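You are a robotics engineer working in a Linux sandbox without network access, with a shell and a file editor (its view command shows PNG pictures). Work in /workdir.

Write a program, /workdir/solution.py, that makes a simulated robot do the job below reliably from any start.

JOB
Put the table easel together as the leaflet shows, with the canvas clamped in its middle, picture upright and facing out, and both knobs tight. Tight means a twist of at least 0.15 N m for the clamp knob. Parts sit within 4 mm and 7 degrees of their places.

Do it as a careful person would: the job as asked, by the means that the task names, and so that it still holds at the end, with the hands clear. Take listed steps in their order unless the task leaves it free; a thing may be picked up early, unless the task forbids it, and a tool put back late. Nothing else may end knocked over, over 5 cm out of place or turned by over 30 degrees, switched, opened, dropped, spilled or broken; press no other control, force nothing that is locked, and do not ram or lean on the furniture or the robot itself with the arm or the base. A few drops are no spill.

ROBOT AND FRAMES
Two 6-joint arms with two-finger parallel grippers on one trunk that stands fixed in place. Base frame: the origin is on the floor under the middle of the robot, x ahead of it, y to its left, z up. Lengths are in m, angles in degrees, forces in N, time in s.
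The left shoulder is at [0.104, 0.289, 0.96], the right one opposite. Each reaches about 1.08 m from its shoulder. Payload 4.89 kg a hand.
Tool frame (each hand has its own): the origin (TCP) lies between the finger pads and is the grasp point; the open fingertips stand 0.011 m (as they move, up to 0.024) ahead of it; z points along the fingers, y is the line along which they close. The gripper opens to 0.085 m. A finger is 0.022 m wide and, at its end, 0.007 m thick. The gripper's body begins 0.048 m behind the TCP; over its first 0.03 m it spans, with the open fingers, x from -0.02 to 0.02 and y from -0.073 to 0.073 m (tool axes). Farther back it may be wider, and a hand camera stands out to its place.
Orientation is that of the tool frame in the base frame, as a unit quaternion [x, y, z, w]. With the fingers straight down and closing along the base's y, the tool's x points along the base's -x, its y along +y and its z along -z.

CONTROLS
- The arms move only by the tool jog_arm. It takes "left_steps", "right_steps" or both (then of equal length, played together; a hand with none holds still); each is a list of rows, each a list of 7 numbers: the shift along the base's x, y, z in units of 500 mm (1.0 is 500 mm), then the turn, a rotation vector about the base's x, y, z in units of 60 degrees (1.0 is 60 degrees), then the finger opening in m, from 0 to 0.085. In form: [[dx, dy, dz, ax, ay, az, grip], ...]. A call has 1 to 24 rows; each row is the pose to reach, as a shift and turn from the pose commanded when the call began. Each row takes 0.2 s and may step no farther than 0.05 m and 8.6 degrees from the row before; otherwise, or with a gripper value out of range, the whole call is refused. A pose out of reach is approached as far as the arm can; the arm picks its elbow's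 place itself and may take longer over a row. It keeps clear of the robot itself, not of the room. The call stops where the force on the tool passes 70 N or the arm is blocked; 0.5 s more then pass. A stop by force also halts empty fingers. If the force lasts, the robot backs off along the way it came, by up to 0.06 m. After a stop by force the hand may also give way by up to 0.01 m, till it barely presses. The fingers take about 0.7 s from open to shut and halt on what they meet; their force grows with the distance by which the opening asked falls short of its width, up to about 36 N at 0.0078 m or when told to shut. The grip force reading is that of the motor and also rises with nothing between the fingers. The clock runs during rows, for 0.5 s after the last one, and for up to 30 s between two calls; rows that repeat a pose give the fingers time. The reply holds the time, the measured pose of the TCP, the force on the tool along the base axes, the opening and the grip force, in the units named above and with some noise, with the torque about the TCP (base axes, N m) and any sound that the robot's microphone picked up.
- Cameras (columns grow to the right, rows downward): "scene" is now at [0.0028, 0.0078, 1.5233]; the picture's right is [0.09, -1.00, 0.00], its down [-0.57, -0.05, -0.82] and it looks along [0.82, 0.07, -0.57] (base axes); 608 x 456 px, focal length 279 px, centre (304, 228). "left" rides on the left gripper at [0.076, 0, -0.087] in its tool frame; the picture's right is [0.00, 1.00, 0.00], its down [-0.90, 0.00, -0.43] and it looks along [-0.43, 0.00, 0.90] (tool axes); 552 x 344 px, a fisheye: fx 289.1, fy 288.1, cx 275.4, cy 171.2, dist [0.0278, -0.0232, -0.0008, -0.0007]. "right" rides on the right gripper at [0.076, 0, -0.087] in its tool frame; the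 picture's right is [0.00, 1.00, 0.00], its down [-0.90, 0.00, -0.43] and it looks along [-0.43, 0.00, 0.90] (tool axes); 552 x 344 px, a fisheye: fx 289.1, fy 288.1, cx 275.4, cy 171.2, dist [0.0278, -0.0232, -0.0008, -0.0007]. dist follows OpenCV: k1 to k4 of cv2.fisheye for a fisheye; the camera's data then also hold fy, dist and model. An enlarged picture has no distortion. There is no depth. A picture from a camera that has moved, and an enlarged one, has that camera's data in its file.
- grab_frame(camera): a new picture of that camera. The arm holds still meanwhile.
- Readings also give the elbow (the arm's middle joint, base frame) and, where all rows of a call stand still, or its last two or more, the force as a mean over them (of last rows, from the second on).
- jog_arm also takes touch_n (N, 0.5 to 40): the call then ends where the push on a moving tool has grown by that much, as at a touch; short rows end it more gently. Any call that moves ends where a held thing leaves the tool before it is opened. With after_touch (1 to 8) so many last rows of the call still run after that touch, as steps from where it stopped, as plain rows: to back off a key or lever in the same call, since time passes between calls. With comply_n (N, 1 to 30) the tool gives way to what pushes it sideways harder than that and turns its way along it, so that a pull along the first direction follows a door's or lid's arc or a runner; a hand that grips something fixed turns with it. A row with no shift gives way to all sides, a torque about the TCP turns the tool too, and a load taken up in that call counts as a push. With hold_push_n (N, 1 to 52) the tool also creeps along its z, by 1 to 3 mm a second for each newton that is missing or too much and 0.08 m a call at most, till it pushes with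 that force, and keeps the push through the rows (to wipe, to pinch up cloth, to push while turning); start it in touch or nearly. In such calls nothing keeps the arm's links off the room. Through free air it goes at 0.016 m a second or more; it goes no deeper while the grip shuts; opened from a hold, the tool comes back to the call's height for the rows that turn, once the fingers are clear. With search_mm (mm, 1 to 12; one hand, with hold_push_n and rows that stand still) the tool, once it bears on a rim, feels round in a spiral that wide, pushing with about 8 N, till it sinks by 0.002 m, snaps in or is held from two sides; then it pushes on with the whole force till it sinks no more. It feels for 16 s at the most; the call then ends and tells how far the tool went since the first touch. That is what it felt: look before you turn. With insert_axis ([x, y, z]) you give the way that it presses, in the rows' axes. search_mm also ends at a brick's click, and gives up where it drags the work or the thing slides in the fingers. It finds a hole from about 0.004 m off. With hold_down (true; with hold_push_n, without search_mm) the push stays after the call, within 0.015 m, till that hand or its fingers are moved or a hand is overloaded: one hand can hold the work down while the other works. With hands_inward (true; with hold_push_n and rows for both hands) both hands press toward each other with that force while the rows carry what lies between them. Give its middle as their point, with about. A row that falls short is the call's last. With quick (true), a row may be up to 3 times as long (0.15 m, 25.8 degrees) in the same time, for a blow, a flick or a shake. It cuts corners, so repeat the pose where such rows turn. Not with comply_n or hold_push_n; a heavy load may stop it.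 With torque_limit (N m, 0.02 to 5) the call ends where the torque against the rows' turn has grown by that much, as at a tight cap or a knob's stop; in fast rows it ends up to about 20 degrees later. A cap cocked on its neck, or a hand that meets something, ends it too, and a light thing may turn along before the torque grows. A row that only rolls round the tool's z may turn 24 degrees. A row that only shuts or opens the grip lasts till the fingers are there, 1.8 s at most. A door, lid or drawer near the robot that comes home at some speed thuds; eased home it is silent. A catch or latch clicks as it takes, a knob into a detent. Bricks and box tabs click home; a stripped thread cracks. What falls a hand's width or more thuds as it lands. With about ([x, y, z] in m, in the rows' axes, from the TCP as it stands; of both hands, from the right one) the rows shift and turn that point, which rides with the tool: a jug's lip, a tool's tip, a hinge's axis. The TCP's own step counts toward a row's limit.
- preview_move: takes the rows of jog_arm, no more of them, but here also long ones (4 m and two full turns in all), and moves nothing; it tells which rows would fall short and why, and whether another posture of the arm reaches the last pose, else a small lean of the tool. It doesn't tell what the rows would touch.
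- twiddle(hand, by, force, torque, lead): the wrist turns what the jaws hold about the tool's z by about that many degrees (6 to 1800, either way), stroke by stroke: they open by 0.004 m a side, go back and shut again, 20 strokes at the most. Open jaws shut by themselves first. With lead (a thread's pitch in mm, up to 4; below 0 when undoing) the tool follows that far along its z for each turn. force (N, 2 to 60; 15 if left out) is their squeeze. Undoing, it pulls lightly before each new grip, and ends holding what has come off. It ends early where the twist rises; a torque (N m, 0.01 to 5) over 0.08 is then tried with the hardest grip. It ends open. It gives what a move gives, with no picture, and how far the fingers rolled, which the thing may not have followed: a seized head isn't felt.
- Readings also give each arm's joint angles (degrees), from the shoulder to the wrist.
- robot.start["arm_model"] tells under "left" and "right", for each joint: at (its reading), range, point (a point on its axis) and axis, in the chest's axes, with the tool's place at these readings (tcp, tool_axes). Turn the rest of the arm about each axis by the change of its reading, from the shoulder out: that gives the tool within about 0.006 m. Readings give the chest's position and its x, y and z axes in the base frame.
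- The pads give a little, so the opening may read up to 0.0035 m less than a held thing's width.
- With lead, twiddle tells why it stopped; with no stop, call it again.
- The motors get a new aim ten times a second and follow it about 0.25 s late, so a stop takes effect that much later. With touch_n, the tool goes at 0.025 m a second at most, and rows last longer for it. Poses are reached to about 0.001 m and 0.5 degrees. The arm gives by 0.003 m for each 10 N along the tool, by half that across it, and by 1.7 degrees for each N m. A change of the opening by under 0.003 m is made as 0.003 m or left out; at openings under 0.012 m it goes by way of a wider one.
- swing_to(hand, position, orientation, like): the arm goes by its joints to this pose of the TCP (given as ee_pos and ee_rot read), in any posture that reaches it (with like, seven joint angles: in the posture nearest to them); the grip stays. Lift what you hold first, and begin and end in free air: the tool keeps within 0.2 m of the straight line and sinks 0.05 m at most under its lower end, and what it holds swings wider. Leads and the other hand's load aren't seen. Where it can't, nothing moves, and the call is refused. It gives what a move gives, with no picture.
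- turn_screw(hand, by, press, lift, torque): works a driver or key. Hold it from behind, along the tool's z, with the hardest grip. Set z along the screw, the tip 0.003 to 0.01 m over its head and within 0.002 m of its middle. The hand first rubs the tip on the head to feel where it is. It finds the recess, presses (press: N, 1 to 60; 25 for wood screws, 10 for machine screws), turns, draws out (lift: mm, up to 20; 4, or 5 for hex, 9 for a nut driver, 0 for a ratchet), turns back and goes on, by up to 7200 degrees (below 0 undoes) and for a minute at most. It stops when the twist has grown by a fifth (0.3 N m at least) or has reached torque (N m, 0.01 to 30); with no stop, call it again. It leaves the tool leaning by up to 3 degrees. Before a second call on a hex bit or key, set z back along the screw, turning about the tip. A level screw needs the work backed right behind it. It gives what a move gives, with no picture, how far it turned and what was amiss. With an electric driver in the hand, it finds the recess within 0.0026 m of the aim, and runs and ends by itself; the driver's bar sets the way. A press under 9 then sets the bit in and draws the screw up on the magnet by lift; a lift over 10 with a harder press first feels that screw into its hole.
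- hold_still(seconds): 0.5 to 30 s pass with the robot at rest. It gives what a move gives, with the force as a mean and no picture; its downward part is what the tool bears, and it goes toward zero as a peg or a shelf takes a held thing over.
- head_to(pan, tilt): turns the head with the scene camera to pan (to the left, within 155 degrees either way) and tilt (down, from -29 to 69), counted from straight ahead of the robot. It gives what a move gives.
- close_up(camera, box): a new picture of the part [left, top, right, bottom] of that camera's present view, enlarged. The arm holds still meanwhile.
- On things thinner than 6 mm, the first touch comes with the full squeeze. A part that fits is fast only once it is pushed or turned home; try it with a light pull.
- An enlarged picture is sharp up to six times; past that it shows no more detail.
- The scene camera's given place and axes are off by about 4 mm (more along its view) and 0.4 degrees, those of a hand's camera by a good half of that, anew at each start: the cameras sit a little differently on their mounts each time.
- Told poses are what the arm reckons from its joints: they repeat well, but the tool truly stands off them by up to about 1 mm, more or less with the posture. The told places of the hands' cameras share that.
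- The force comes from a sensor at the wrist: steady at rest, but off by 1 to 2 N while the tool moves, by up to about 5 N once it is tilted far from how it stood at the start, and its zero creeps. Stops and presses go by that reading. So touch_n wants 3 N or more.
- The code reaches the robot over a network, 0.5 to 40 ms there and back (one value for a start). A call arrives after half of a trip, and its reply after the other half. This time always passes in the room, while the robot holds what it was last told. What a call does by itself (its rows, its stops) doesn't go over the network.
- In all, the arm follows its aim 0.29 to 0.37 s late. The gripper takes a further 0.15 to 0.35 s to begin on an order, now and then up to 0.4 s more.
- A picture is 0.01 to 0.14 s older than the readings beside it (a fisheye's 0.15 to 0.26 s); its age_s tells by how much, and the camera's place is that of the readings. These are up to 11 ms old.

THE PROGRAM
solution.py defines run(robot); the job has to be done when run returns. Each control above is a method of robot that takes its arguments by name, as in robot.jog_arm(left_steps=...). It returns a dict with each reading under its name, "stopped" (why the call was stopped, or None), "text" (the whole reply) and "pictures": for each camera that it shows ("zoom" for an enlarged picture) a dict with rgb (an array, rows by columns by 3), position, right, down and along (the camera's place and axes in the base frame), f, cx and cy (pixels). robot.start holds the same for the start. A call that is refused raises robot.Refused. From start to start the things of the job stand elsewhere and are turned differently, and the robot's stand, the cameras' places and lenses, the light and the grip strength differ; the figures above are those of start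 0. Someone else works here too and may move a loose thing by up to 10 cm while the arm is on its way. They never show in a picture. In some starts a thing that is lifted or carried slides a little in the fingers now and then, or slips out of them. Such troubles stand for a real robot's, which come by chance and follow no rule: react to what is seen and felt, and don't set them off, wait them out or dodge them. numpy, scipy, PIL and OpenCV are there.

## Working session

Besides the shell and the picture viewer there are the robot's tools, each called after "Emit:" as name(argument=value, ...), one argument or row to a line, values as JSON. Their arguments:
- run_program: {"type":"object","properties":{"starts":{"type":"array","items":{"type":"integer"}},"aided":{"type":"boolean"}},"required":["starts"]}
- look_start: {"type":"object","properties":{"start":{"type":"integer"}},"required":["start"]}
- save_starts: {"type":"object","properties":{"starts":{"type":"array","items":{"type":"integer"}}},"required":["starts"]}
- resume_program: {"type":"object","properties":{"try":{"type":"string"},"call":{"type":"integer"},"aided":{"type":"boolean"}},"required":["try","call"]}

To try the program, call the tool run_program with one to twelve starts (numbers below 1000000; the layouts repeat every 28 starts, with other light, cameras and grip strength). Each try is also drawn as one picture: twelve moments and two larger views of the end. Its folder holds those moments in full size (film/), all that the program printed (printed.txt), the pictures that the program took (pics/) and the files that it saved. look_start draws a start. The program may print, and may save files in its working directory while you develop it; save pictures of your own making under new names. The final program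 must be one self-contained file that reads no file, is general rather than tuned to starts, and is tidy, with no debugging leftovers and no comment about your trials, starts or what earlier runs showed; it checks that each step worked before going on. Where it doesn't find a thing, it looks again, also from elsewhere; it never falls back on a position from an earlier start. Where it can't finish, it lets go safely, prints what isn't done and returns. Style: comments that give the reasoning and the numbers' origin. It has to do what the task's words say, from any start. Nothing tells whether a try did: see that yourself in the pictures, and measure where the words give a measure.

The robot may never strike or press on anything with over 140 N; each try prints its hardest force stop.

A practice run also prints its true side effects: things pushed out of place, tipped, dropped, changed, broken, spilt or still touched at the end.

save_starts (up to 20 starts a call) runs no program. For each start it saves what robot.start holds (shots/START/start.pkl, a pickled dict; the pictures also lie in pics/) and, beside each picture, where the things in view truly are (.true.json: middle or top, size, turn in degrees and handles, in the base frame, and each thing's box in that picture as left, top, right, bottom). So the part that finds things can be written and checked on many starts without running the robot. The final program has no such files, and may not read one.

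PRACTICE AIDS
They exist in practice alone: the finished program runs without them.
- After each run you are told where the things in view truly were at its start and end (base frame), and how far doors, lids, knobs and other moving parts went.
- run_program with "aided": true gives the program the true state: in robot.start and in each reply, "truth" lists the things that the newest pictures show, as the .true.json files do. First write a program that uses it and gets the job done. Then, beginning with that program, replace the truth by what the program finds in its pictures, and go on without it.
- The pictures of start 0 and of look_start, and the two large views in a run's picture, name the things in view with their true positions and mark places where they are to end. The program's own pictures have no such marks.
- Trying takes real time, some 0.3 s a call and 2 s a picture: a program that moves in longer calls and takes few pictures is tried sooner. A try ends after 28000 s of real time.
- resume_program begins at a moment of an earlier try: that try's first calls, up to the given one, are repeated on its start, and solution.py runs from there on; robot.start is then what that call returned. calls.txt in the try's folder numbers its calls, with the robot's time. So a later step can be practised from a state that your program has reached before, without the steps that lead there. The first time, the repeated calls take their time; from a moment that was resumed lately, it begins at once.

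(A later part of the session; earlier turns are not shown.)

```bash
cd /workdir/dev; cat s6x_find.py
```

```text
# ---------------------------------------------------------------------------
# Finding a part that may lie anywhere on the table, on any side. Knobs and cup
# mirror their surroundings, so this too goes by edges and not by colour.
# ---------------------------------------------------------------------------

SIDES = Rotation.random(150, random_state=0).apply(Z)       # directions to see a part from
CELL = 3 * MM


@functools.lru_cache(maxsize=None)
def outlines(kind):
    """For each of the SIDES, 40 visible edge points, spread over the part, and their tangents."""
    size, result = kind.size, []
    for eye in kind.middle + 0.5 * SIDES:
        points, tangents = kind.shape.edges(eye)
        shown = kind.shape.entry(eye, points) == 1
        points, tangents = points[shown], tangents[shown]
        features = np.hstack([points / np.sqrt(size * size.max()), 0.2 * np.abs(tangents)])
        apart, chosen = np.full(len(points), np.inf), [0]
        while len(chosen) < 40:
            apart = np.minimum(apart, ((features - features[chosen[-1]]) ** 2).sum(1))
            chosen.append(apart.argmax())
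        result.append((points[chosen], tangents[chosen]))
    return np.array(result, np.float32)


class Clues:
    """The edges in a view that no known thing accounts for."""

    def __init__(self, view, world):
        self.view, eye = view, view.place[:3, 3]
        dx, dy = (cv2.Sobel(view.tones, cv2.CV_32F, *order, scale=0.25) for order in ((1, 0), (0, 1)))
        xx, yy, xy = (dx * dx).sum(2), (dy * dy).sum(2), (dx * dy).sum(2)
        across, change = 0.5 * np.arctan2(2 * xy, xx - yy), np.sqrt(xx + yy)
        # Less its own surroundings, the change no longer shows the soft edges of shadows.
        sharp = np.clip(100 * (change - cv2.blur(change, (7, 7))) / (view.grain + 0.04), 0, 3e4)
        edges = cv2.Canny(np.int16(sharp * np.cos(across)), np.int16(sharp * np.sin(across)),
                          60, 150, L2gradient=True)
        for thing in world:
            points = thing.edges(eye)[0]
            for pixel in view.project(points[view.shows(points, world)])[0]:
                cv2.circle(edges, np.int32(pixel + 0.5), 2, 0, -1)
        self.edges = edges
        # For eight directions of edge: how many pixels it is to the nearest one.
        self.distance = np.array([
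            cv2.distanceTransform(np.uint8((edges == 0) | (np.abs(np.cos(across - along)) > 0.42)),
                                  cv2.DIST_L2, 3) for along in np.arange(8) * np.pi / 8])
        # How deep the view is clear, for every fourth pixel.
        pixels = np.mgrid[:view.size[1]:4, :view.size[0]:4][::-1].transpose(1, 2, 0) + 2
        rays = np.dstack([(pixels - view.centre) / view.focal, np.ones(pixels.shape[:2])])
        rays = rays.reshape(-1, 3) @ view.place[:3, :3].T
        depth = 2 * np.min([thing.entry(eye, eye + 2 * rays) for thing in world], axis=0)
        depth[balls_hide(view.robot_balls, eye, eye + rays * depth[:, None])] = 0
        self.depth = depth.reshape(pixels.shape[:2])

    def pixels(self, local):
        """Columns and rows of points in the camera's frame, and whether they are in sight."""
        depth = np.maximum(local[..., 2], 0.01)
        columns, rows = (np.int32(local[..., k] / depth * self.view.focal + self.view.centre[k] + 0.5)
                         for k in (0, 1))
        inside = (columns > 0) & (rows > 0) & (columns < self.view.size[0]) & (rows < self.view.size[1])
        columns, rows = columns * inside, rows * inside
        return columns, rows, inside & (depth < self.depth[rows // 4, columns // 4] + 0.008)

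    def busyness(self, spots, radius):
        """How many edges there are round these spots, from 0 to 1; NaN where they are hidden."""
        local = apply(inv(self.view.place), spots)
        columns, rows, shown = self.pixels(local)
        if not shown.any():
            return np.full(len(spots), np.nan)
        width = 1 + int(2 * radius * self.view.focal / np.median(local[shown, 2]))
        density = cv2.blur(np.float32(self.edges > 0), (width, width)) * width / 3
        return np.where(shown, np.minimum(density[rows, columns], 1), np.nan)

    def match(self, kind, places, blur):
        """For each place: how many of the outline's points meet an edge, and how many show."""
        into = np.float32(inv(self.view.place) @ places)
        toward = -((into[:, :3, 3] + into[:, :3, :3] @ kind.middle)[:, None] @ into[:, :3, :3])[:, 0]
        turned = outlines(kind)[(toward @ SIDES.T).argmax(1)] @ into[:, None, :3, :3].swapaxes(2, 3)
        local, run = turned[:, 0] + into[:, None, :3, 3], turned[:, 1]
        columns, rows, shown = self.pixels(local)
        run = run[..., :2] * local[..., 2:] - local[..., :2] * run[..., 2:]
        direction = np.int32(np.arctan2(run[..., 1], run[..., 0]) * 8 / np.pi + 8.5) % 8
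        miss = self.distance[direction, rows, columns] * local[..., 2] / self.view.focal
        return (shown / (1 + (miss / blur) ** 2)).sum(1), shown.sum(1)


class Ground:
    """The heights of the table and of what is known to lie on it, in the board's frame."""

    def __init__(self, board, world):
        xs, ys = (np.arange(low * MM, high * MM, CELL) for low, high in AREA)
        self.board, self.corner = board, np.array([xs[0], ys[0]])
        self.spots = np.array(list(itertools.product(xs, ys, (0,))))
        tops, bottoms = (apply(board, self.spots + z * Z) for z in (0.07, -0.03))
        share = np.ones(len(tops))
        for thing in world:
            low, high = thing.corners().min(0) - CELL, thing.corners().max(0) + CELL
            over = ((tops > low) & (tops < high))[:, :2].all(1)
            share[over] = np.minimum(share[over], thing.entry(tops[over], bottoms[over]))
        heights = np.float32(0.07 - 0.1 * np.maximum(share, 0)).reshape(len(xs), len(ys))
        self.heights = cv2.erode(heights, np.ones((2, 2), np.uint8))
        self.spots[:, 2] = self.heights.ravel()

    def lay(self, kind, spots, spins):
        """The places of parts that are so turned and let down with their middles over the spots."""
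        axes = spins.as_matrix()
        points = kind.shape.points[::1 + len(kind.shape.points) // 80] - kind.middle
        points = np.float32(points) @ np.float32(axes).swapaxes(1, 2)
        cells = np.int32((points[..., :2] + (spots - self.corner)[:, None]) / CELL + 1)
        cells = np.clip(cells, 0, np.array(self.heights.shape) - 1)
        heights = (self.heights[cells[..., 0], cells[..., 1]] - points[..., 2]).max(1)
        places = np.tile(np.eye(4), (len(spots), 1, 1))
        places[:, :3, :3] = axes
        places[:, :3, 3] = np.column_stack([spots, heights]) - axes @ kind.middle
        return self.board @ places


def lying_spins(kind, count):
    """Ways for a part to lie: on a broad side sooner than on a narrow one, and mostly level."""
    sides = Rotation.from_euler("xy", [(0, 90), (90, 0), (0, 0), (0, -90), (-90, 0), (180, 0)], True)
    odds = np.tile(kind.size ** -2.0, 2)
    tilts = RANDOM.normal(size=(count, 3)) * RANDOM.choice((0, 0.1, 0.35), (count, 1))
    return (Rotation.from_rotvec(RANDOM.uniform(0, 2 * np.pi, (count, 1)) * Z)
            * Rotation.from_rotvec(tilts) * sides[RANDOM.choice(6, count, p=odds / odds.sum())])


def likely_places(kind, clues, ground):
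    """Scatters the part where there are edges to account for, and improves the best throws."""
    size = kind.size
    spots = apply(ground.board, ground.spots + size.min() / 2 * Z)
    busy = np.array([clue.busyness(spots, 0.65 * np.median(size)) for clue in clues])
    odds = (np.nansum(busy, axis=0) / (np.isfinite(busy).sum(0) + 0.3)) ** 4 + 1e-9
    count = 8000 if kind.round else 32000
    spots = ground.spots[RANDOM.choice(len(spots), count, p=odds / odds.sum()), :2]
    spins = lying_spins(kind, count)

    def scores(spots, spins, blur):
        result = []
        for first in range(0, len(spots), 4000):
            places = ground.lay(kind, spots[first:first + 4000], spins[first:first + 4000])
            met, shown = np.sum([clue.match(kind, places, blur) for clue in clues], axis=0)
            # Nothing lies higher than on a holder, whatever the canvas's picture may look like.
            aloft = places[:, 2, :3] @ kind.middle + places[:, 2, 3] - size.max() / 2 > BOARD_HEIGHT + 0.03
            result.append((met - 0.2 * shown) / np.sqrt(shown + 40) - 9 * aloft)
        return np.concatenate(result)

    best = np.argsort(-scores(spots, spins, 4 * MM))
    for blur, kept in zip(np.geomspace(4 * MM, 0.8 * MM, 12), np.geomspace(300, 30, 12).astype(int)):
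        tries = 3000 // kept
        parents = np.repeat(best[:kept], tries)
        steps = RANDOM.normal(size=(len(parents), 5)) * RANDOM.uniform(0, 2 * blur, (len(parents), 1))
        steps[::tries] = 0
        spots = spots[parents] + steps[:, :2]
        spins = spins[parents] * Rotation.from_rotvec(
            steps[:, 2:] * 2 / np.sqrt(size @ size - size ** 2))
        family = scores(spots, spins, blur).reshape(kept, tries)
        best = (family.argmax(1) + np.arange(kept) * tries)[np.argsort(-family.max(1))]
    return ground.lay(kind, spots[best], spins[best])


def flips(kind):
    """No turn, and the half turns that leave a part's outline much the same but change the part."""
    axes = (X,) if len(kind.twins) > 1 else (X, Y, Z)
    return [np.eye(4), *(pose(kind.middle) @ turn(axis, 180) @ pose(-kind.middle) for axis in axes)]


def best_fit(views, part, world, places, mm):
    """Fits the part from each of these places and keeps the best. Returns its support."""
    reach, results = np.linalg.norm(part.kind.size) / 2, []
    for place in places:
        part.place = place
        fit(views, [part], world, [Doubt([part], mm, min(8, np.degrees(mm * MM / reach)))])
        share, count = support(views, [part], world)
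        # A third of any edge points meet something by chance; only the rest are evidence.
        results.append(((share - 0.35) * count, share * count / (count + 10), part.place))
    _, share, part.place = max(results, key=lambda result: result[0])
    return share


def spot_in(rig, kind, views):
    """Where the views show a part of this kind that isn't known yet, or None."""
    part, world = Thing(kind), rig.seen()
    clues = [Clues(view, world) for view in views]
    places = []
    for place in likely_places(kind, clues, Ground(rig.board.place, world)):
        if all(np.abs(apply(place, kind.middle) - apply(other, kind.middle)).max() > 6 * MM
               or angle(place[:3, 2], other[:3, 2]) > 20 for other in places):
            places.append(place)
    share = best_fit(views, part, [*world, part], places[:3], 2)
    met, shown = np.sum([clue.match(kind, part.place[None], MM) for clue in clues], axis=0)[:, 0]
    return part.place if share > 0.4 and met > 0.3 * shown + 3 else None


def look_round(rig, spot, reach, bearing=0):
    """Pictures of a spot from two sides, by the hand that is nearer to it."""
    hand = "left" if apply(inv(rig.board.place), spot)[1] > -0.1 else "right"
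    rig.park(OTHER[hand])
    views = []
    for side in (1, -1):
        with contextlib.suppress(Short):
            direction = apply(turn(Z, bearing), (0.3, 0.55 * side, -1))
            views.append(rig.look_over(hand, spot, reach, direction))
    return views


def confirm(rig, part, guess, known_side_up):
    """Sets the part's place if close views bear the guess out, and tells whether they do."""
    kind = part.kind
    views = look_round(rig, apply(guess, kind.middle), kind.size.max() / 2 / MM + 20)
    part.place = guess
    for mm in (2, 8):
        share = best_fit(views, part, rig.seen(), [guess], mm)
        if not known_side_up or gap(part.place, guess)[1] > 20:
            share = best_fit(views, part, rig.seen(), [part.place @ flip for flip in flips(kind)], 2)
        if share > 0.6:
            part.rested = part.place
            return True
    part.place = None
    return False


def tour(rig, start):
    """Pictures of one patch of the table after another, the nearest to start first."""
    stops = apply(rig.board.place, list(itertools.product((-0.06, 0.16), (-0.36, -0.12, 0.1, 0.32), (0,))))
    start = np.r_[start[:2], stops[0, 2]]
    for bearing in (0, 70):
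        for stop in [start, *sorted(stops, key=lambda stop: np.linalg.norm(stop - start))]:
            yield look_round(rig, stop, 150, bearing) + [rig.snap("scene", cube(stop, (150, 150, 25)))]


def locate(rig, part, guess=None, views=()):
    """Finds a part: at the guess or in the given views, else on a tour of the table."""
    part.place, rig.searching = None, True
    try:
        if guess is not None and confirm(rig, part, guess, True):
            return
        # Without a guess the tour begins behind the canvas, where the least has been seen.
        start = apply(rig.board.place, (0.16, -0.26, 0)) if guess is None else apply(guess, part.kind.middle)
        for views in itertools.chain([views] if views else [], tour(rig, start)):
            guess = spot_in(rig, part.kind, views)
            if guess is not None and confirm(rig, part, guess, False):
                return
        raise Setback(f"the {part.kind.name} wasn't found")
    finally:
        rig.searching = False
```

```bash
cd /workdir/dev; cat s7_handle.py
```

```text
# ---------------------------------------------------------------------------
# Taking parts up and passing them from hand to hand
#
# The easel is too far away for a hand to come at it from above, so the flat
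# parts must be held from the front, by faces on which they lie. The hands pass
# each part on until one has it in a grasp that suits its place.
# ---------------------------------------------------------------------------

PLAY = 14 * MM          # how much wider than a part the fingers open round it
LET_GO = 8 * MM         # ... and to leave it
STANDOFFS = (0, 0.012, 0.025, 0.04, 0.06)      # places on a hand's straight way in, m from the grasp
LIFT = 0.035            # frees any part from its holder
# Where a part is out of reach square on: degrees by which the hand may be turned and tipped.
# A standing canvas can tip by 9 degrees in its rack; a lying part can turn on the table.
SKEWS = {True: ([(0, 0)], [(0, -4), (0, 4)], [(0, -7), (0, 7)]),
         False: ([(0, 0)], [(-10, 0), (10, 0)], [(-20, 0), (20, 0)])}


class Grasp:
    """A pinch, and the tool's pose in the part's frame.

    With askew, the hand is put at that pose instead, wider open, and the closing
    fingers turn the part into the grasp.
    """

    def __init__(self, pinch, tool, cost=0.0, askew=None, play=PLAY, twin=np.eye(4)):
        self.pinch, self.tool, self.cost, self.twin = pinch, tool, cost, twin
        self.entry = tool if askew is None else askew
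        self.opening = round(min(WIDE_OPEN, pinch.width + play), 3)

    def balls(self, standoffs=(0,), opening=None):
        """The open hand, in the part's frame."""
        return np.vstack([placed_balls(self.entry @ pose(-standoff * Z),
                                       hand_balls(opening or self.opening))
                          for standoff in standoffs])

    def turned(self, twin):
        """The same grasp on a part that is turned into itself."""
        return Grasp(self.pinch, twin @ self.tool, self.cost, twin=twin)


def grasp_at(pinch, spot, approach, closing, bite, cost=0.0):
    """The grasp whose fingertips reach bite mm past spot (mm), coming along approach."""
    tool = frame(np.array(spot) * MM, approach, closing)
    return Grasp(pinch, tool @ pose((bite * MM - fingertip(pinch.width)) * Z), cost)


def pad_margin(points, tip):
    """How far points (in the tool's frame) lie within the outline of the pads, 22 by 36 mm."""
    depth = tip - points[:, 2]
    return np.min([11 * MM - np.abs(points[:, 0]), depth, 36 * MM - depth], axis=0)


@functools.lru_cache(maxsize=None)
def all_grasps(kind):
    """Grasps all over a kind of part, the surest first."""
    grasps, reach = [], np.linalg.norm(kind.corners - kind.middle, axis=1).max()
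    for pinch in kind.pinches:
        tip, half = fingertip(pinch.width), pinch.size / 2
        inset = np.maximum(half - 7 * MM, 0)
        spots = [np.linspace(-h, h, 1 + 2 * round(h / (15 * MM))) if h > 7.5 * MM else (0,)
                 for h in inset]
        centre = apply(inv(pinch.at), kind.middle)
        for x, z, lean, bite in itertools.product(*spots, range(0, 360, 15), (2, 4, 8, 13)):
            tool = pose((x, 0, z)) @ turn(Y, lean) @ pose((bite * MM - tip) * Z)
            touched = pinch.face[pad_margin(apply(inv(tool), pinch.face), tip) > 0]
            # A wide patch of contact near the part's middle holds it best against turning.
            patch = np.linalg.norm(touched - touched.mean(0), axis=1).mean()
            lever = np.hypot(*(touched.mean(0) - centre)[::2])
            depth = tip - apply(inv(tool), touched.mean(0))[2]
            cost = (0.2 * reach + 0.5 * lever) / (4 * patch) + 4 * MM / depth
            for roll in (0, 180):
                grasp = Grasp(pinch, pinch.at @ tool @ turn(Z, roll), cost)
                shut = grasp.balls(opening=round(pinch.width, 4) + 4 * MM)
                if kind.solids.clearance(shut) > 1.5 * MM:
                    grasps.append(grasp)
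    return sorted(grasps, key=lambda grasp: grasp.cost)


def side_by_side(one, other, room):
    """Whether two hands can hold a part at once, and each come from free air and go there."""
    if angle(one.tool[:3, 2], other.tool[:3, 2]) < 55:
        return False
    return all(ball_clearance(staying.balls(), going.balls([standoff])) > room + 4 * standoff ** 2
               for standoff in STANDOFFS for staying, going in ((one, other), (other, one)))


def meeting(rig, part, grasps, count=6000):
    """Where to hold a part for both hands to have it by these grasps, or None.

    That is low over the front of the board, so that a part that slips stays on the table.
    """
    places = np.tile(np.eye(4), (count, 1, 1))
    places[:, :3, :3] = Rotation.random(count, random_state=RANDOM).as_matrix()
    spots = RANDOM.uniform((-0.11, -0.3, 0.09), (-0.02, 0.05, 0.22), (count, 3))
    places[:, :3, 3] = apply(rig.board.place, spots) - places[:, :3, :3] @ part.kind.middle
    joints = {hand: solve_arm(hand, places @ grasp.tool) for hand, grasp in grasps.items()}
    costs = 10 * spots[:, 2] + (1 - places[:, 2, 2])
    for hand, grasp in grasps.items():
        costs += strain(joints[hand]) + strain(solve_arm(hand, places @ grasp.tool @ shift(z=-70)))
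    solids = rig.solids(but=[part])
    for i in in_order(costs, 150):
        links = [arm_at(hand, joints[hand][i])[1] for hand in grasps]
        hands = [placed_balls(places[i], grasp.balls(STANDOFFS[::4])) for grasp in grasps.values()]
        if (solids.clearance(np.vstack([*links, *hands, placed_balls(places[i], part.kind.balls)]))
                > 25 * MM and ball_clearance(links[0], np.vstack([links[1], hands[1]])) > 25 * MM
                and ball_clearance(links[1], hands[0]) > 25 * MM):
            return places[i]
    return None


def relay(rig, part, hand, grasp, wanted, count):
    """So many passes, each a (grasp, place), that bring a held part into a wanted grasp; or None."""
    taker, tries = OTHER[hand], 0
    if not wanted[taker if count % 2 else hand]:
        return None
    room = min(6 * MM, 0.1 * part.kind.size.max())
    for option in wanted[taker] if count == 1 else all_grasps(part.kind)[:2500]:
        if not side_by_side(grasp, option, room):
            continue
        later = [] if count == 1 else relay(rig, part, taker, option, wanted, count - 1)
        if later is not None:
            place = meeting(rig, part, {hand: grasp, taker: option})
            if place is not None:
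                return [(option, place), *later]
        tries += 1
        if tries > (10 if count == 1 else 150):
            break
    return None


def way_in(part, hand, grasp, solids):
    """Room that the hand has at a grasp on a lying part, and the direction to come in from."""
    tool = part.place @ grasp.entry
    for way in (unit(Z - share * tool[:3, 2]) for share in (0, 1, 100)):
        tools = [moved(tool, way * standoff) for standoff in STANDOFFS]
        joints = solve_arm(hand, np.array([*tools, moved(tool, LIFT * Z)]))
        if np.isnan(joints).any():
            continue
        coming = np.vstack([placed_balls(T, hand_balls(grasp.opening)) for T in tools])
        room = solids.clearance(np.vstack([coming, placed_balls(tool, hand_balls(grasp.pinch.width))]))
        if (room > 1.5 * MM and solids.clearance(arm_at(hand, joints[0])[1]) > 3 * MM
                and part.kind.solids.clearance(placed_balls(inv(part.place), coming)) > 1.5 * MM):
            return room, way
    return None


def pick_options(rig, part, hand, grasps, skew, most):
    """The best of these grasps that the hand can take where the part lies: (cost, grasp, way).

    skew: by how many degrees the hand is turned about the vertical and tipped toward a pad,
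    round the spot under the fingertips.
    """
    if not grasps:
        return []
    tools = part.place @ np.array([grasp.tool for grasp in grasps])
    pivots = tools[:, :3, 3] + 0.015 * tools[:, :3, 2]
    pivots[:, 2] = part.corners()[:, 2].min()
    spins = Rotation.from_rotvec(skew[0] * Z + skew[1] * np.cross(Z, tools[:, :3, 1]), degrees=True)
    tools[:, :3, :3] = spins.as_matrix() @ tools[:, :3, :3]
    tools[:, :3, 3] = pivots + spins.apply(tools[:, :3, 3] - pivots)
    costs = strain(solve_arm(hand, tools)) + [grasp.cost for grasp in grasps] + 0.5 * tools[:, 2, 2]
    costs += rig.whim * RANDOM.random(len(costs))
    # No finger can get under a part, and no hand can come up from below.
    costs[(np.abs(tools[:, 2, 1]) > 0.6) | (tools[:, 2, 2] > 0.05)] = np.inf
    solids, options = rig.solids(but=[part]), []
    for i in in_order(costs, 2500):
        grasp = Grasp(grasps[i].pinch, grasps[i].tool, 0, inv(part.place) @ tools[i],
                      3 * PLAY if any(skew) else PLAY)
        if solids.clearance(placed_balls(part.place, grasp.balls())) > 1.5 * MM:
            found = way_in(part, hand, grasp, solids)
            if found:
                options.append((costs[i] + max(0, 1 - found[0] / (4 * MM)), grasp, found[1]))
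                if len(options) == most:
                    break
    return sorted(options, key=lambda option: option[0])


def choose_pick(rig, part, wanted, most_passes):
    """Grasp, way in and hand for taking the part up, and the fewest passes to follow; or None."""
    standing = np.ptp(part.corners()[:, 2]) > 0.1
    for skews in SKEWS[standing]:
        direct = [(*option, hand) for hand in SIDE for skew in skews
                  for option in pick_options(rig, part, hand, wanted[hand], skew, 5)]
        if direct:
            return *min(direct, key=lambda option: option[0])[1:], []
        if not most_passes:
            break
        options = {hand: sorted((option for skew in skews for option in
                                 pick_options(rig, part, hand, all_grasps(part.kind), skew, 40)),
                                key=lambda option: option[0]) for hand in SIDE}
        for count, hand in itertools.product(range(1, most_passes + 1), SIDE):
            for _, grasp, way in options[hand][:40 if count == 1 else 4]:
                passes = relay(rig, part, hand, Grasp(grasp.pinch, grasp.tool), wanted, count)
                if passes:
                    return grasp, way, hand, passes
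    return None


def judge_hold(part, solids, hand, pinch, roll, numbers):
    """The cost of a hold and its grasp. What isn't feasible costs the more the farther it is from it.

    numbers: where on the pinch the fingertips are (mm, twice); by how many degrees the hand is
    turned about the vertical, leant over, and tipped toward a pad.
    """
    at, tip, back = part.place @ pinch.at, fingertip(pinch.width), inv(part.place)
    spot, normal = apply(at, np.array([numbers[0], 0, numbers[1]]) * MM), roll * at[:3, 1]
    spin = Rotation.from_euler("ZYX", numbers[2:], degrees=True).as_matrix()
    tool = frame(spot, -Z, normal) @ pose(axes=spin) @ pose(-tip * Z)
    q = solve_arm(hand, tool)
    if np.isnan(q).any():
        return np.inf, None
    faces = [apply(inv(tool) @ at, pinch.face + side * pinch.width / 2 * Y) for side in (-1, 1)]
    bite = min(pad_margin(face, tip).max() for face in faces)
    if bite <= 0:
        return np.inf, None
    square = frame(spot, tool[:3, 2] - normal * (tool[:3, 2] @ normal), normal) @ pose(-tip * Z)
    spanned = 2 * max(np.abs(face[pad_margin(face, tip) > 0, 1]).max() for face in faces)
    grasp = Grasp(pinch, back @ square, 0, back @ tool, spanned - pinch.width + PLAY)
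    shut = placed_balls(tool, hand_balls(pinch.width))
    room = min(solids.clearance(np.vstack([placed_balls(part.place, grasp.balls()), shut])),
               part.kind.solids.clearance(grasp.balls()),
               solids.clearance(arm_at(hand, q)[1]) / 2)
    skew, lever = angle(tool[:3, 1], normal), np.linalg.norm(spot - part.middle())
    return (strain(q) + (skew / 25) ** 2 + 10 * lever + 2 * np.exp(-(bite - 3 * MM) / (2.5 * MM))
            + 2 * np.exp(min(10, -(room - 2 * MM) / (1.5 * MM)))), grasp


def any_hold(rig, part):
    """Grasp, way in and hand for a part that lies so awkwardly that it is first to be moved.

    Holds are drawn at random, and the best ones are varied by less and less.
    """
    pinches = [pinch for pinch in part.kind.pinches if abs((part.place @ pinch.at)[2, 1]) < 0.7]
    solids, judged, drawn = rig.solids(but=[part]), [], []
    for k in range(6000):
        pinch = pinches[k % len(pinches)]
        numbers = RANDOM.uniform(-1, 1, 5) * (*(pinch.size / 2 / MM + 10), 45, 70, 15)
        drawn.append((RANDOM.choice(list(SIDE)), pinch, RANDOM.choice((-1, 1)), numbers))
    for spread in np.geomspace(4, 0.5, 8):
        judged += [(*judge_hold(part, solids, *hold), hold) for hold in drawn]
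        judged = sorted(judged, key=lambda entry: entry[0])[:20]
        drawn = [(*hold[:3], hold[3] + spread * RANDOM.normal(size=5) * (1, 1, 2, 2, 2))
                 for _, _, hold in judged for _ in range(15)]
    for cost, grasp, (hand, *_) in judged:
        found = cost < 12 and way_in(part, hand, grasp, solids)
        if found:
            return grasp, found[1], hand
    raise Setback(f"no grasp for the {part.kind.name}")


def take(rig, hand, part, grasp):
    """Shuts the fingers on the part and checks by their opening that they have it."""
    rig.set_fingers(hand, 0)
    if not -4.5 * MM < rig.width(hand) - grasp.pinch.width < 6 * MM:
        rig.set_fingers(hand, grasp.opening)
        return False
    # The pads square the part up and centre it; only its place along them is as it was seen.
    error = inv(grasp.entry) @ inv(part.place) @ rig.tool(hand)
    slide = pose(error[:3, 3] * (1, 0, 1)) @ turn(Y, rotation_between(np.eye(4), error)[1])
    part.hand, part.grasp = hand, Grasp(grasp.pinch, grasp.tool @ slide)
    return True


def see_lying(rig, hand, part, near, mm):
    """Fits a part that lies on the table to a picture from the hand. False if it isn't there."""
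    corners = part.corners()
    view = rig.snap(hand, np.clip(np.vstack([corners + 0.012, corners - 0.012]),
                                  near - 0.11, near + 0.11))
    before = part.place
    reach = np.linalg.norm(part.kind.corners - part.kind.middle, axis=1).max()
    fit([view], [part], rig.seen(), [Doubt([part], (mm, mm, 0.7), (0.5, 0.5, mm * MM / reach * 40))])
    share, count = support([view], [part], rig.seen())
    if share < 0.45 or count < 20:
        part.place = before
        return False
    return True


def pick_up(rig, part, wanted, most_passes):
    """Takes the part up. Returns the passes that are planned for it, or None if there is no plan."""
    grasp, way, hand, passes = (choose_pick(rig, part, wanted, most_passes)
                                or (*any_hold(rig, part), None))
    above = moved(part.place @ grasp.entry, way * STANDOFFS[-1])
    make_way(rig, hand, above)
    rig.set_fingers(hand, grasp.opening)
    rig.travel(hand, above)
    if not see_lying(rig, hand, part, (part.place @ grasp.entry)[:3, 3], 3):
        raise Setback(f"the {part.kind.name} isn't where it was")
    part.rested = part.place
    rig.glide(hand, moved(part.place @ grasp.entry, way * STANDOFFS[2]))
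    if rig.glide(hand, part.place @ grasp.entry, 3, touch_n=5) or not take(rig, hand, part, grasp):
        rig.glide(hand, moved(rig.tool(hand), way * STANDOFFS[-1]))
        raise Setback(f"the {hand} hand didn't get the {part.kind.name}")
    if rig.glide(hand, moved(rig.tool(hand), LIFT * Z), 5):
        raise Setback(f"the lift of the {part.kind.name} was stopped")
    return passes


def make_way(rig, hand, tool):
    """Parks the other arm if it stands near where this one is or is to go."""
    both = np.vstack([rig.body(hand), rig.body(hand, solve_arm(hand, tool))])
    if ball_clearance(both, rig.body(OTHER[hand])) < 0.06:
        rig.park(OTHER[hand])


def held_doubt(rig, part, mm, degrees):
    """A held part can slide along the pads and turn between them, and hardly otherwise."""
    pads = rig.tool(part.hand) @ pose((fingertip(part.grasp.pinch.width) - 10 * MM) * Z)
    return Doubt([part], (mm, 0.7, mm), (0.7, degrees, 0.7), pads)


def see_held(rig, part, views, mates=(), doubts=()):
    """Fits a held part, and the things that it is to meet, to the views."""
    things, world = [part, *mates], rig.seen()
    start = [(member, member.place) for member in world + views]
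    results = []
    for mm, degrees in ((2, 2), (7, 9)):
        for member, place in start:
            member.place = place
        for doubt in doubts:
            doubt.step = np.zeros(6)
        fit(views, things, world, [held_doubt(rig, part, mm, degrees), *doubts])
        results.append((support(views, [part], world)[0], [member.place for member, _ in start]))
        if results[-1][0] > 0.7:
            break
    share, places = max(results, key=lambda result: result[0])
    for (member, _), place in zip(start, places):
        member.place = place
    part.grasp = Grasp(part.grasp.pinch, inv(part.place) @ rig.tool(part.hand))
    return share


def hand_over(rig, part, grasp, place):
    """Passes the part to the other hand, unless it has slid so that the hands would meet."""
    giver, taker = part.hand, OTHER[part.hand]
    make_way(rig, giver, place @ part.grasp.tool)
    rig.travel(giver, place @ part.grasp.tool)
    rig.set_fingers(taker, grasp.opening)
    rig.travel(taker, part.place @ grasp.tool @ pose(-STANDOFFS[-1] * Z))
    views = [rig.snap(hand, np.vstack([part.corners(), cube(part.middle(), 25)]))
             for hand in (taker, giver)]
    if see_held(rig, part, views, doubts=[camera_doubt(views[1])]) < 0.5:
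        raise Setback(f"the {part.kind.name} isn't seen in the fingers")
    if not side_by_side(part.grasp, grasp, 0):
        return
    rig.glide(taker, part.place @ grasp.tool @ pose(-STANDOFFS[-1] * Z), rest=0)
    given = part.grasp
    if rig.glide(taker, part.place @ grasp.tool, 3, touch_n=5) or not take(rig, taker, part, grasp):
        rig.glide(taker, rig.tool(taker) @ pose(-STANDOFFS[-1] * Z))
        raise Setback(f"the {taker} hand didn't get the {part.kind.name}")
    rig.set_fingers(giver, given.opening)
    rig.glide(giver, rig.aim[giver] @ pose(-STANDOFFS[-1] * Z), 10)


def resting_places(rig, part, most):
    """Free patches of the board on which a held part can be laid, as flat as the grasp allows."""
    hand, kind, count = part.hand, part.kind, 12000
    ground = Ground(rig.board.place, [thing for thing in rig.seen() if thing is not part])
    spots = RANDOM.uniform((-0.13, -0.36), (0.05, 0.3), (count, 2))
    places = ground.lay(kind, spots, lying_spins(kind, count))
    joints = solve_arm(hand, places @ part.grasp.tool)
    heights = (places[:, :3, :3] @ kind.middle + places[:, :3, 3])[:, 2]
    costs = strain(joints) + strain(solve_arm(hand, shift(z=40) @ places @ part.grasp.tool))
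    solids, others = rig.solids(), rig.solids(but=[rig.board, rig.room])
    opening = part.grasp.pinch.width + LET_GO
    free = (places[i] for i in in_order(costs + 200 * heights, count)
            if others.clearance(placed_balls(places[i], kind.balls)) > 30 * MM
            and solids.clearance(rig.body(hand, joints[i], opening, load=False)) > MM)
    return list(itertools.islice(free, most))


def set_down(rig, part, wanted=None):
    """Lays a held part down, if it can be done so that a wanted grasp is within easy reach."""
    hand, places = part.hand, resting_places(rig, part, 15)
    if not places:
        raise Setback(f"no room to lay the {part.kind.name} down")
    handy = (place for passes in (0, 1) for place in places
             if wanted and choose_pick(rig, Thing(part.kind, place), wanted, passes))
    tool = next(handy, places[0]) @ part.grasp.tool
    make_way(rig, hand, shift(z=40) @ tool)
    rig.travel(hand, shift(z=40) @ tool)
    rig.glide(hand, shift(z=12) @ tool, 3, touch_n=6)
    rig.glide(hand, shift(z=-10) @ tool, 1, touch_n=4)
    let_go(rig, part)


def let_go(rig, part):
    hand, part.hand, part.rested = part.hand, None, part.place
    open_and_leave(rig, hand)


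def open_and_leave(rig, hand):
    rig.set_fingers(hand, rig.width(hand) + LET_GO)
    rig.glide(hand, rig.aim[hand] @ shift(z=-40), 8)


def suits(grasp, wanted):
    """Whether a grasp is near enough to one of those wanted."""
    gaps = (gap(grasp.tool, other.tool) for other in wanted)
    return any(distance < 6 * MM and degrees < 9 for distance, degrees in gaps)


def fetch(rig, part, wanted):
    """Brings the part into one of the grasps that are wanted for either hand.

    A part that lies awkwardly is first laid down in a better place. For a small round part
    that is also surer than a second pass.
    """
    most, passes = 1 if part.kind.round else 3, []
    for _ in range(9):
        if not part.hand:
            passes = pick_up(rig, part, wanted, most)
        giver = part.hand
        if passes is not None:
            if suits(part.grasp, wanted[giver]):
                return
            if not (passes and side_by_side(part.grasp, passes[0][0], MM)):
                plans = (relay(rig, part, giver, part.grasp, wanted, 1 + more) for more in range(most))
                passes = next(filter(None, plans), None)
        if passes:
            hand_over(rig, part, *passes[0])
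            passes = passes[1:] if part.hand != giver else []
        elif part.kind is CANVAS:           # laid flat, it couldn't be taken again
            break
        else:
            set_down(rig, part, wanted)
            locate(rig, part, part.place)
            most = 3
    raise Setback(f"the {part.kind.name} can't be brought into a useful grasp")
```

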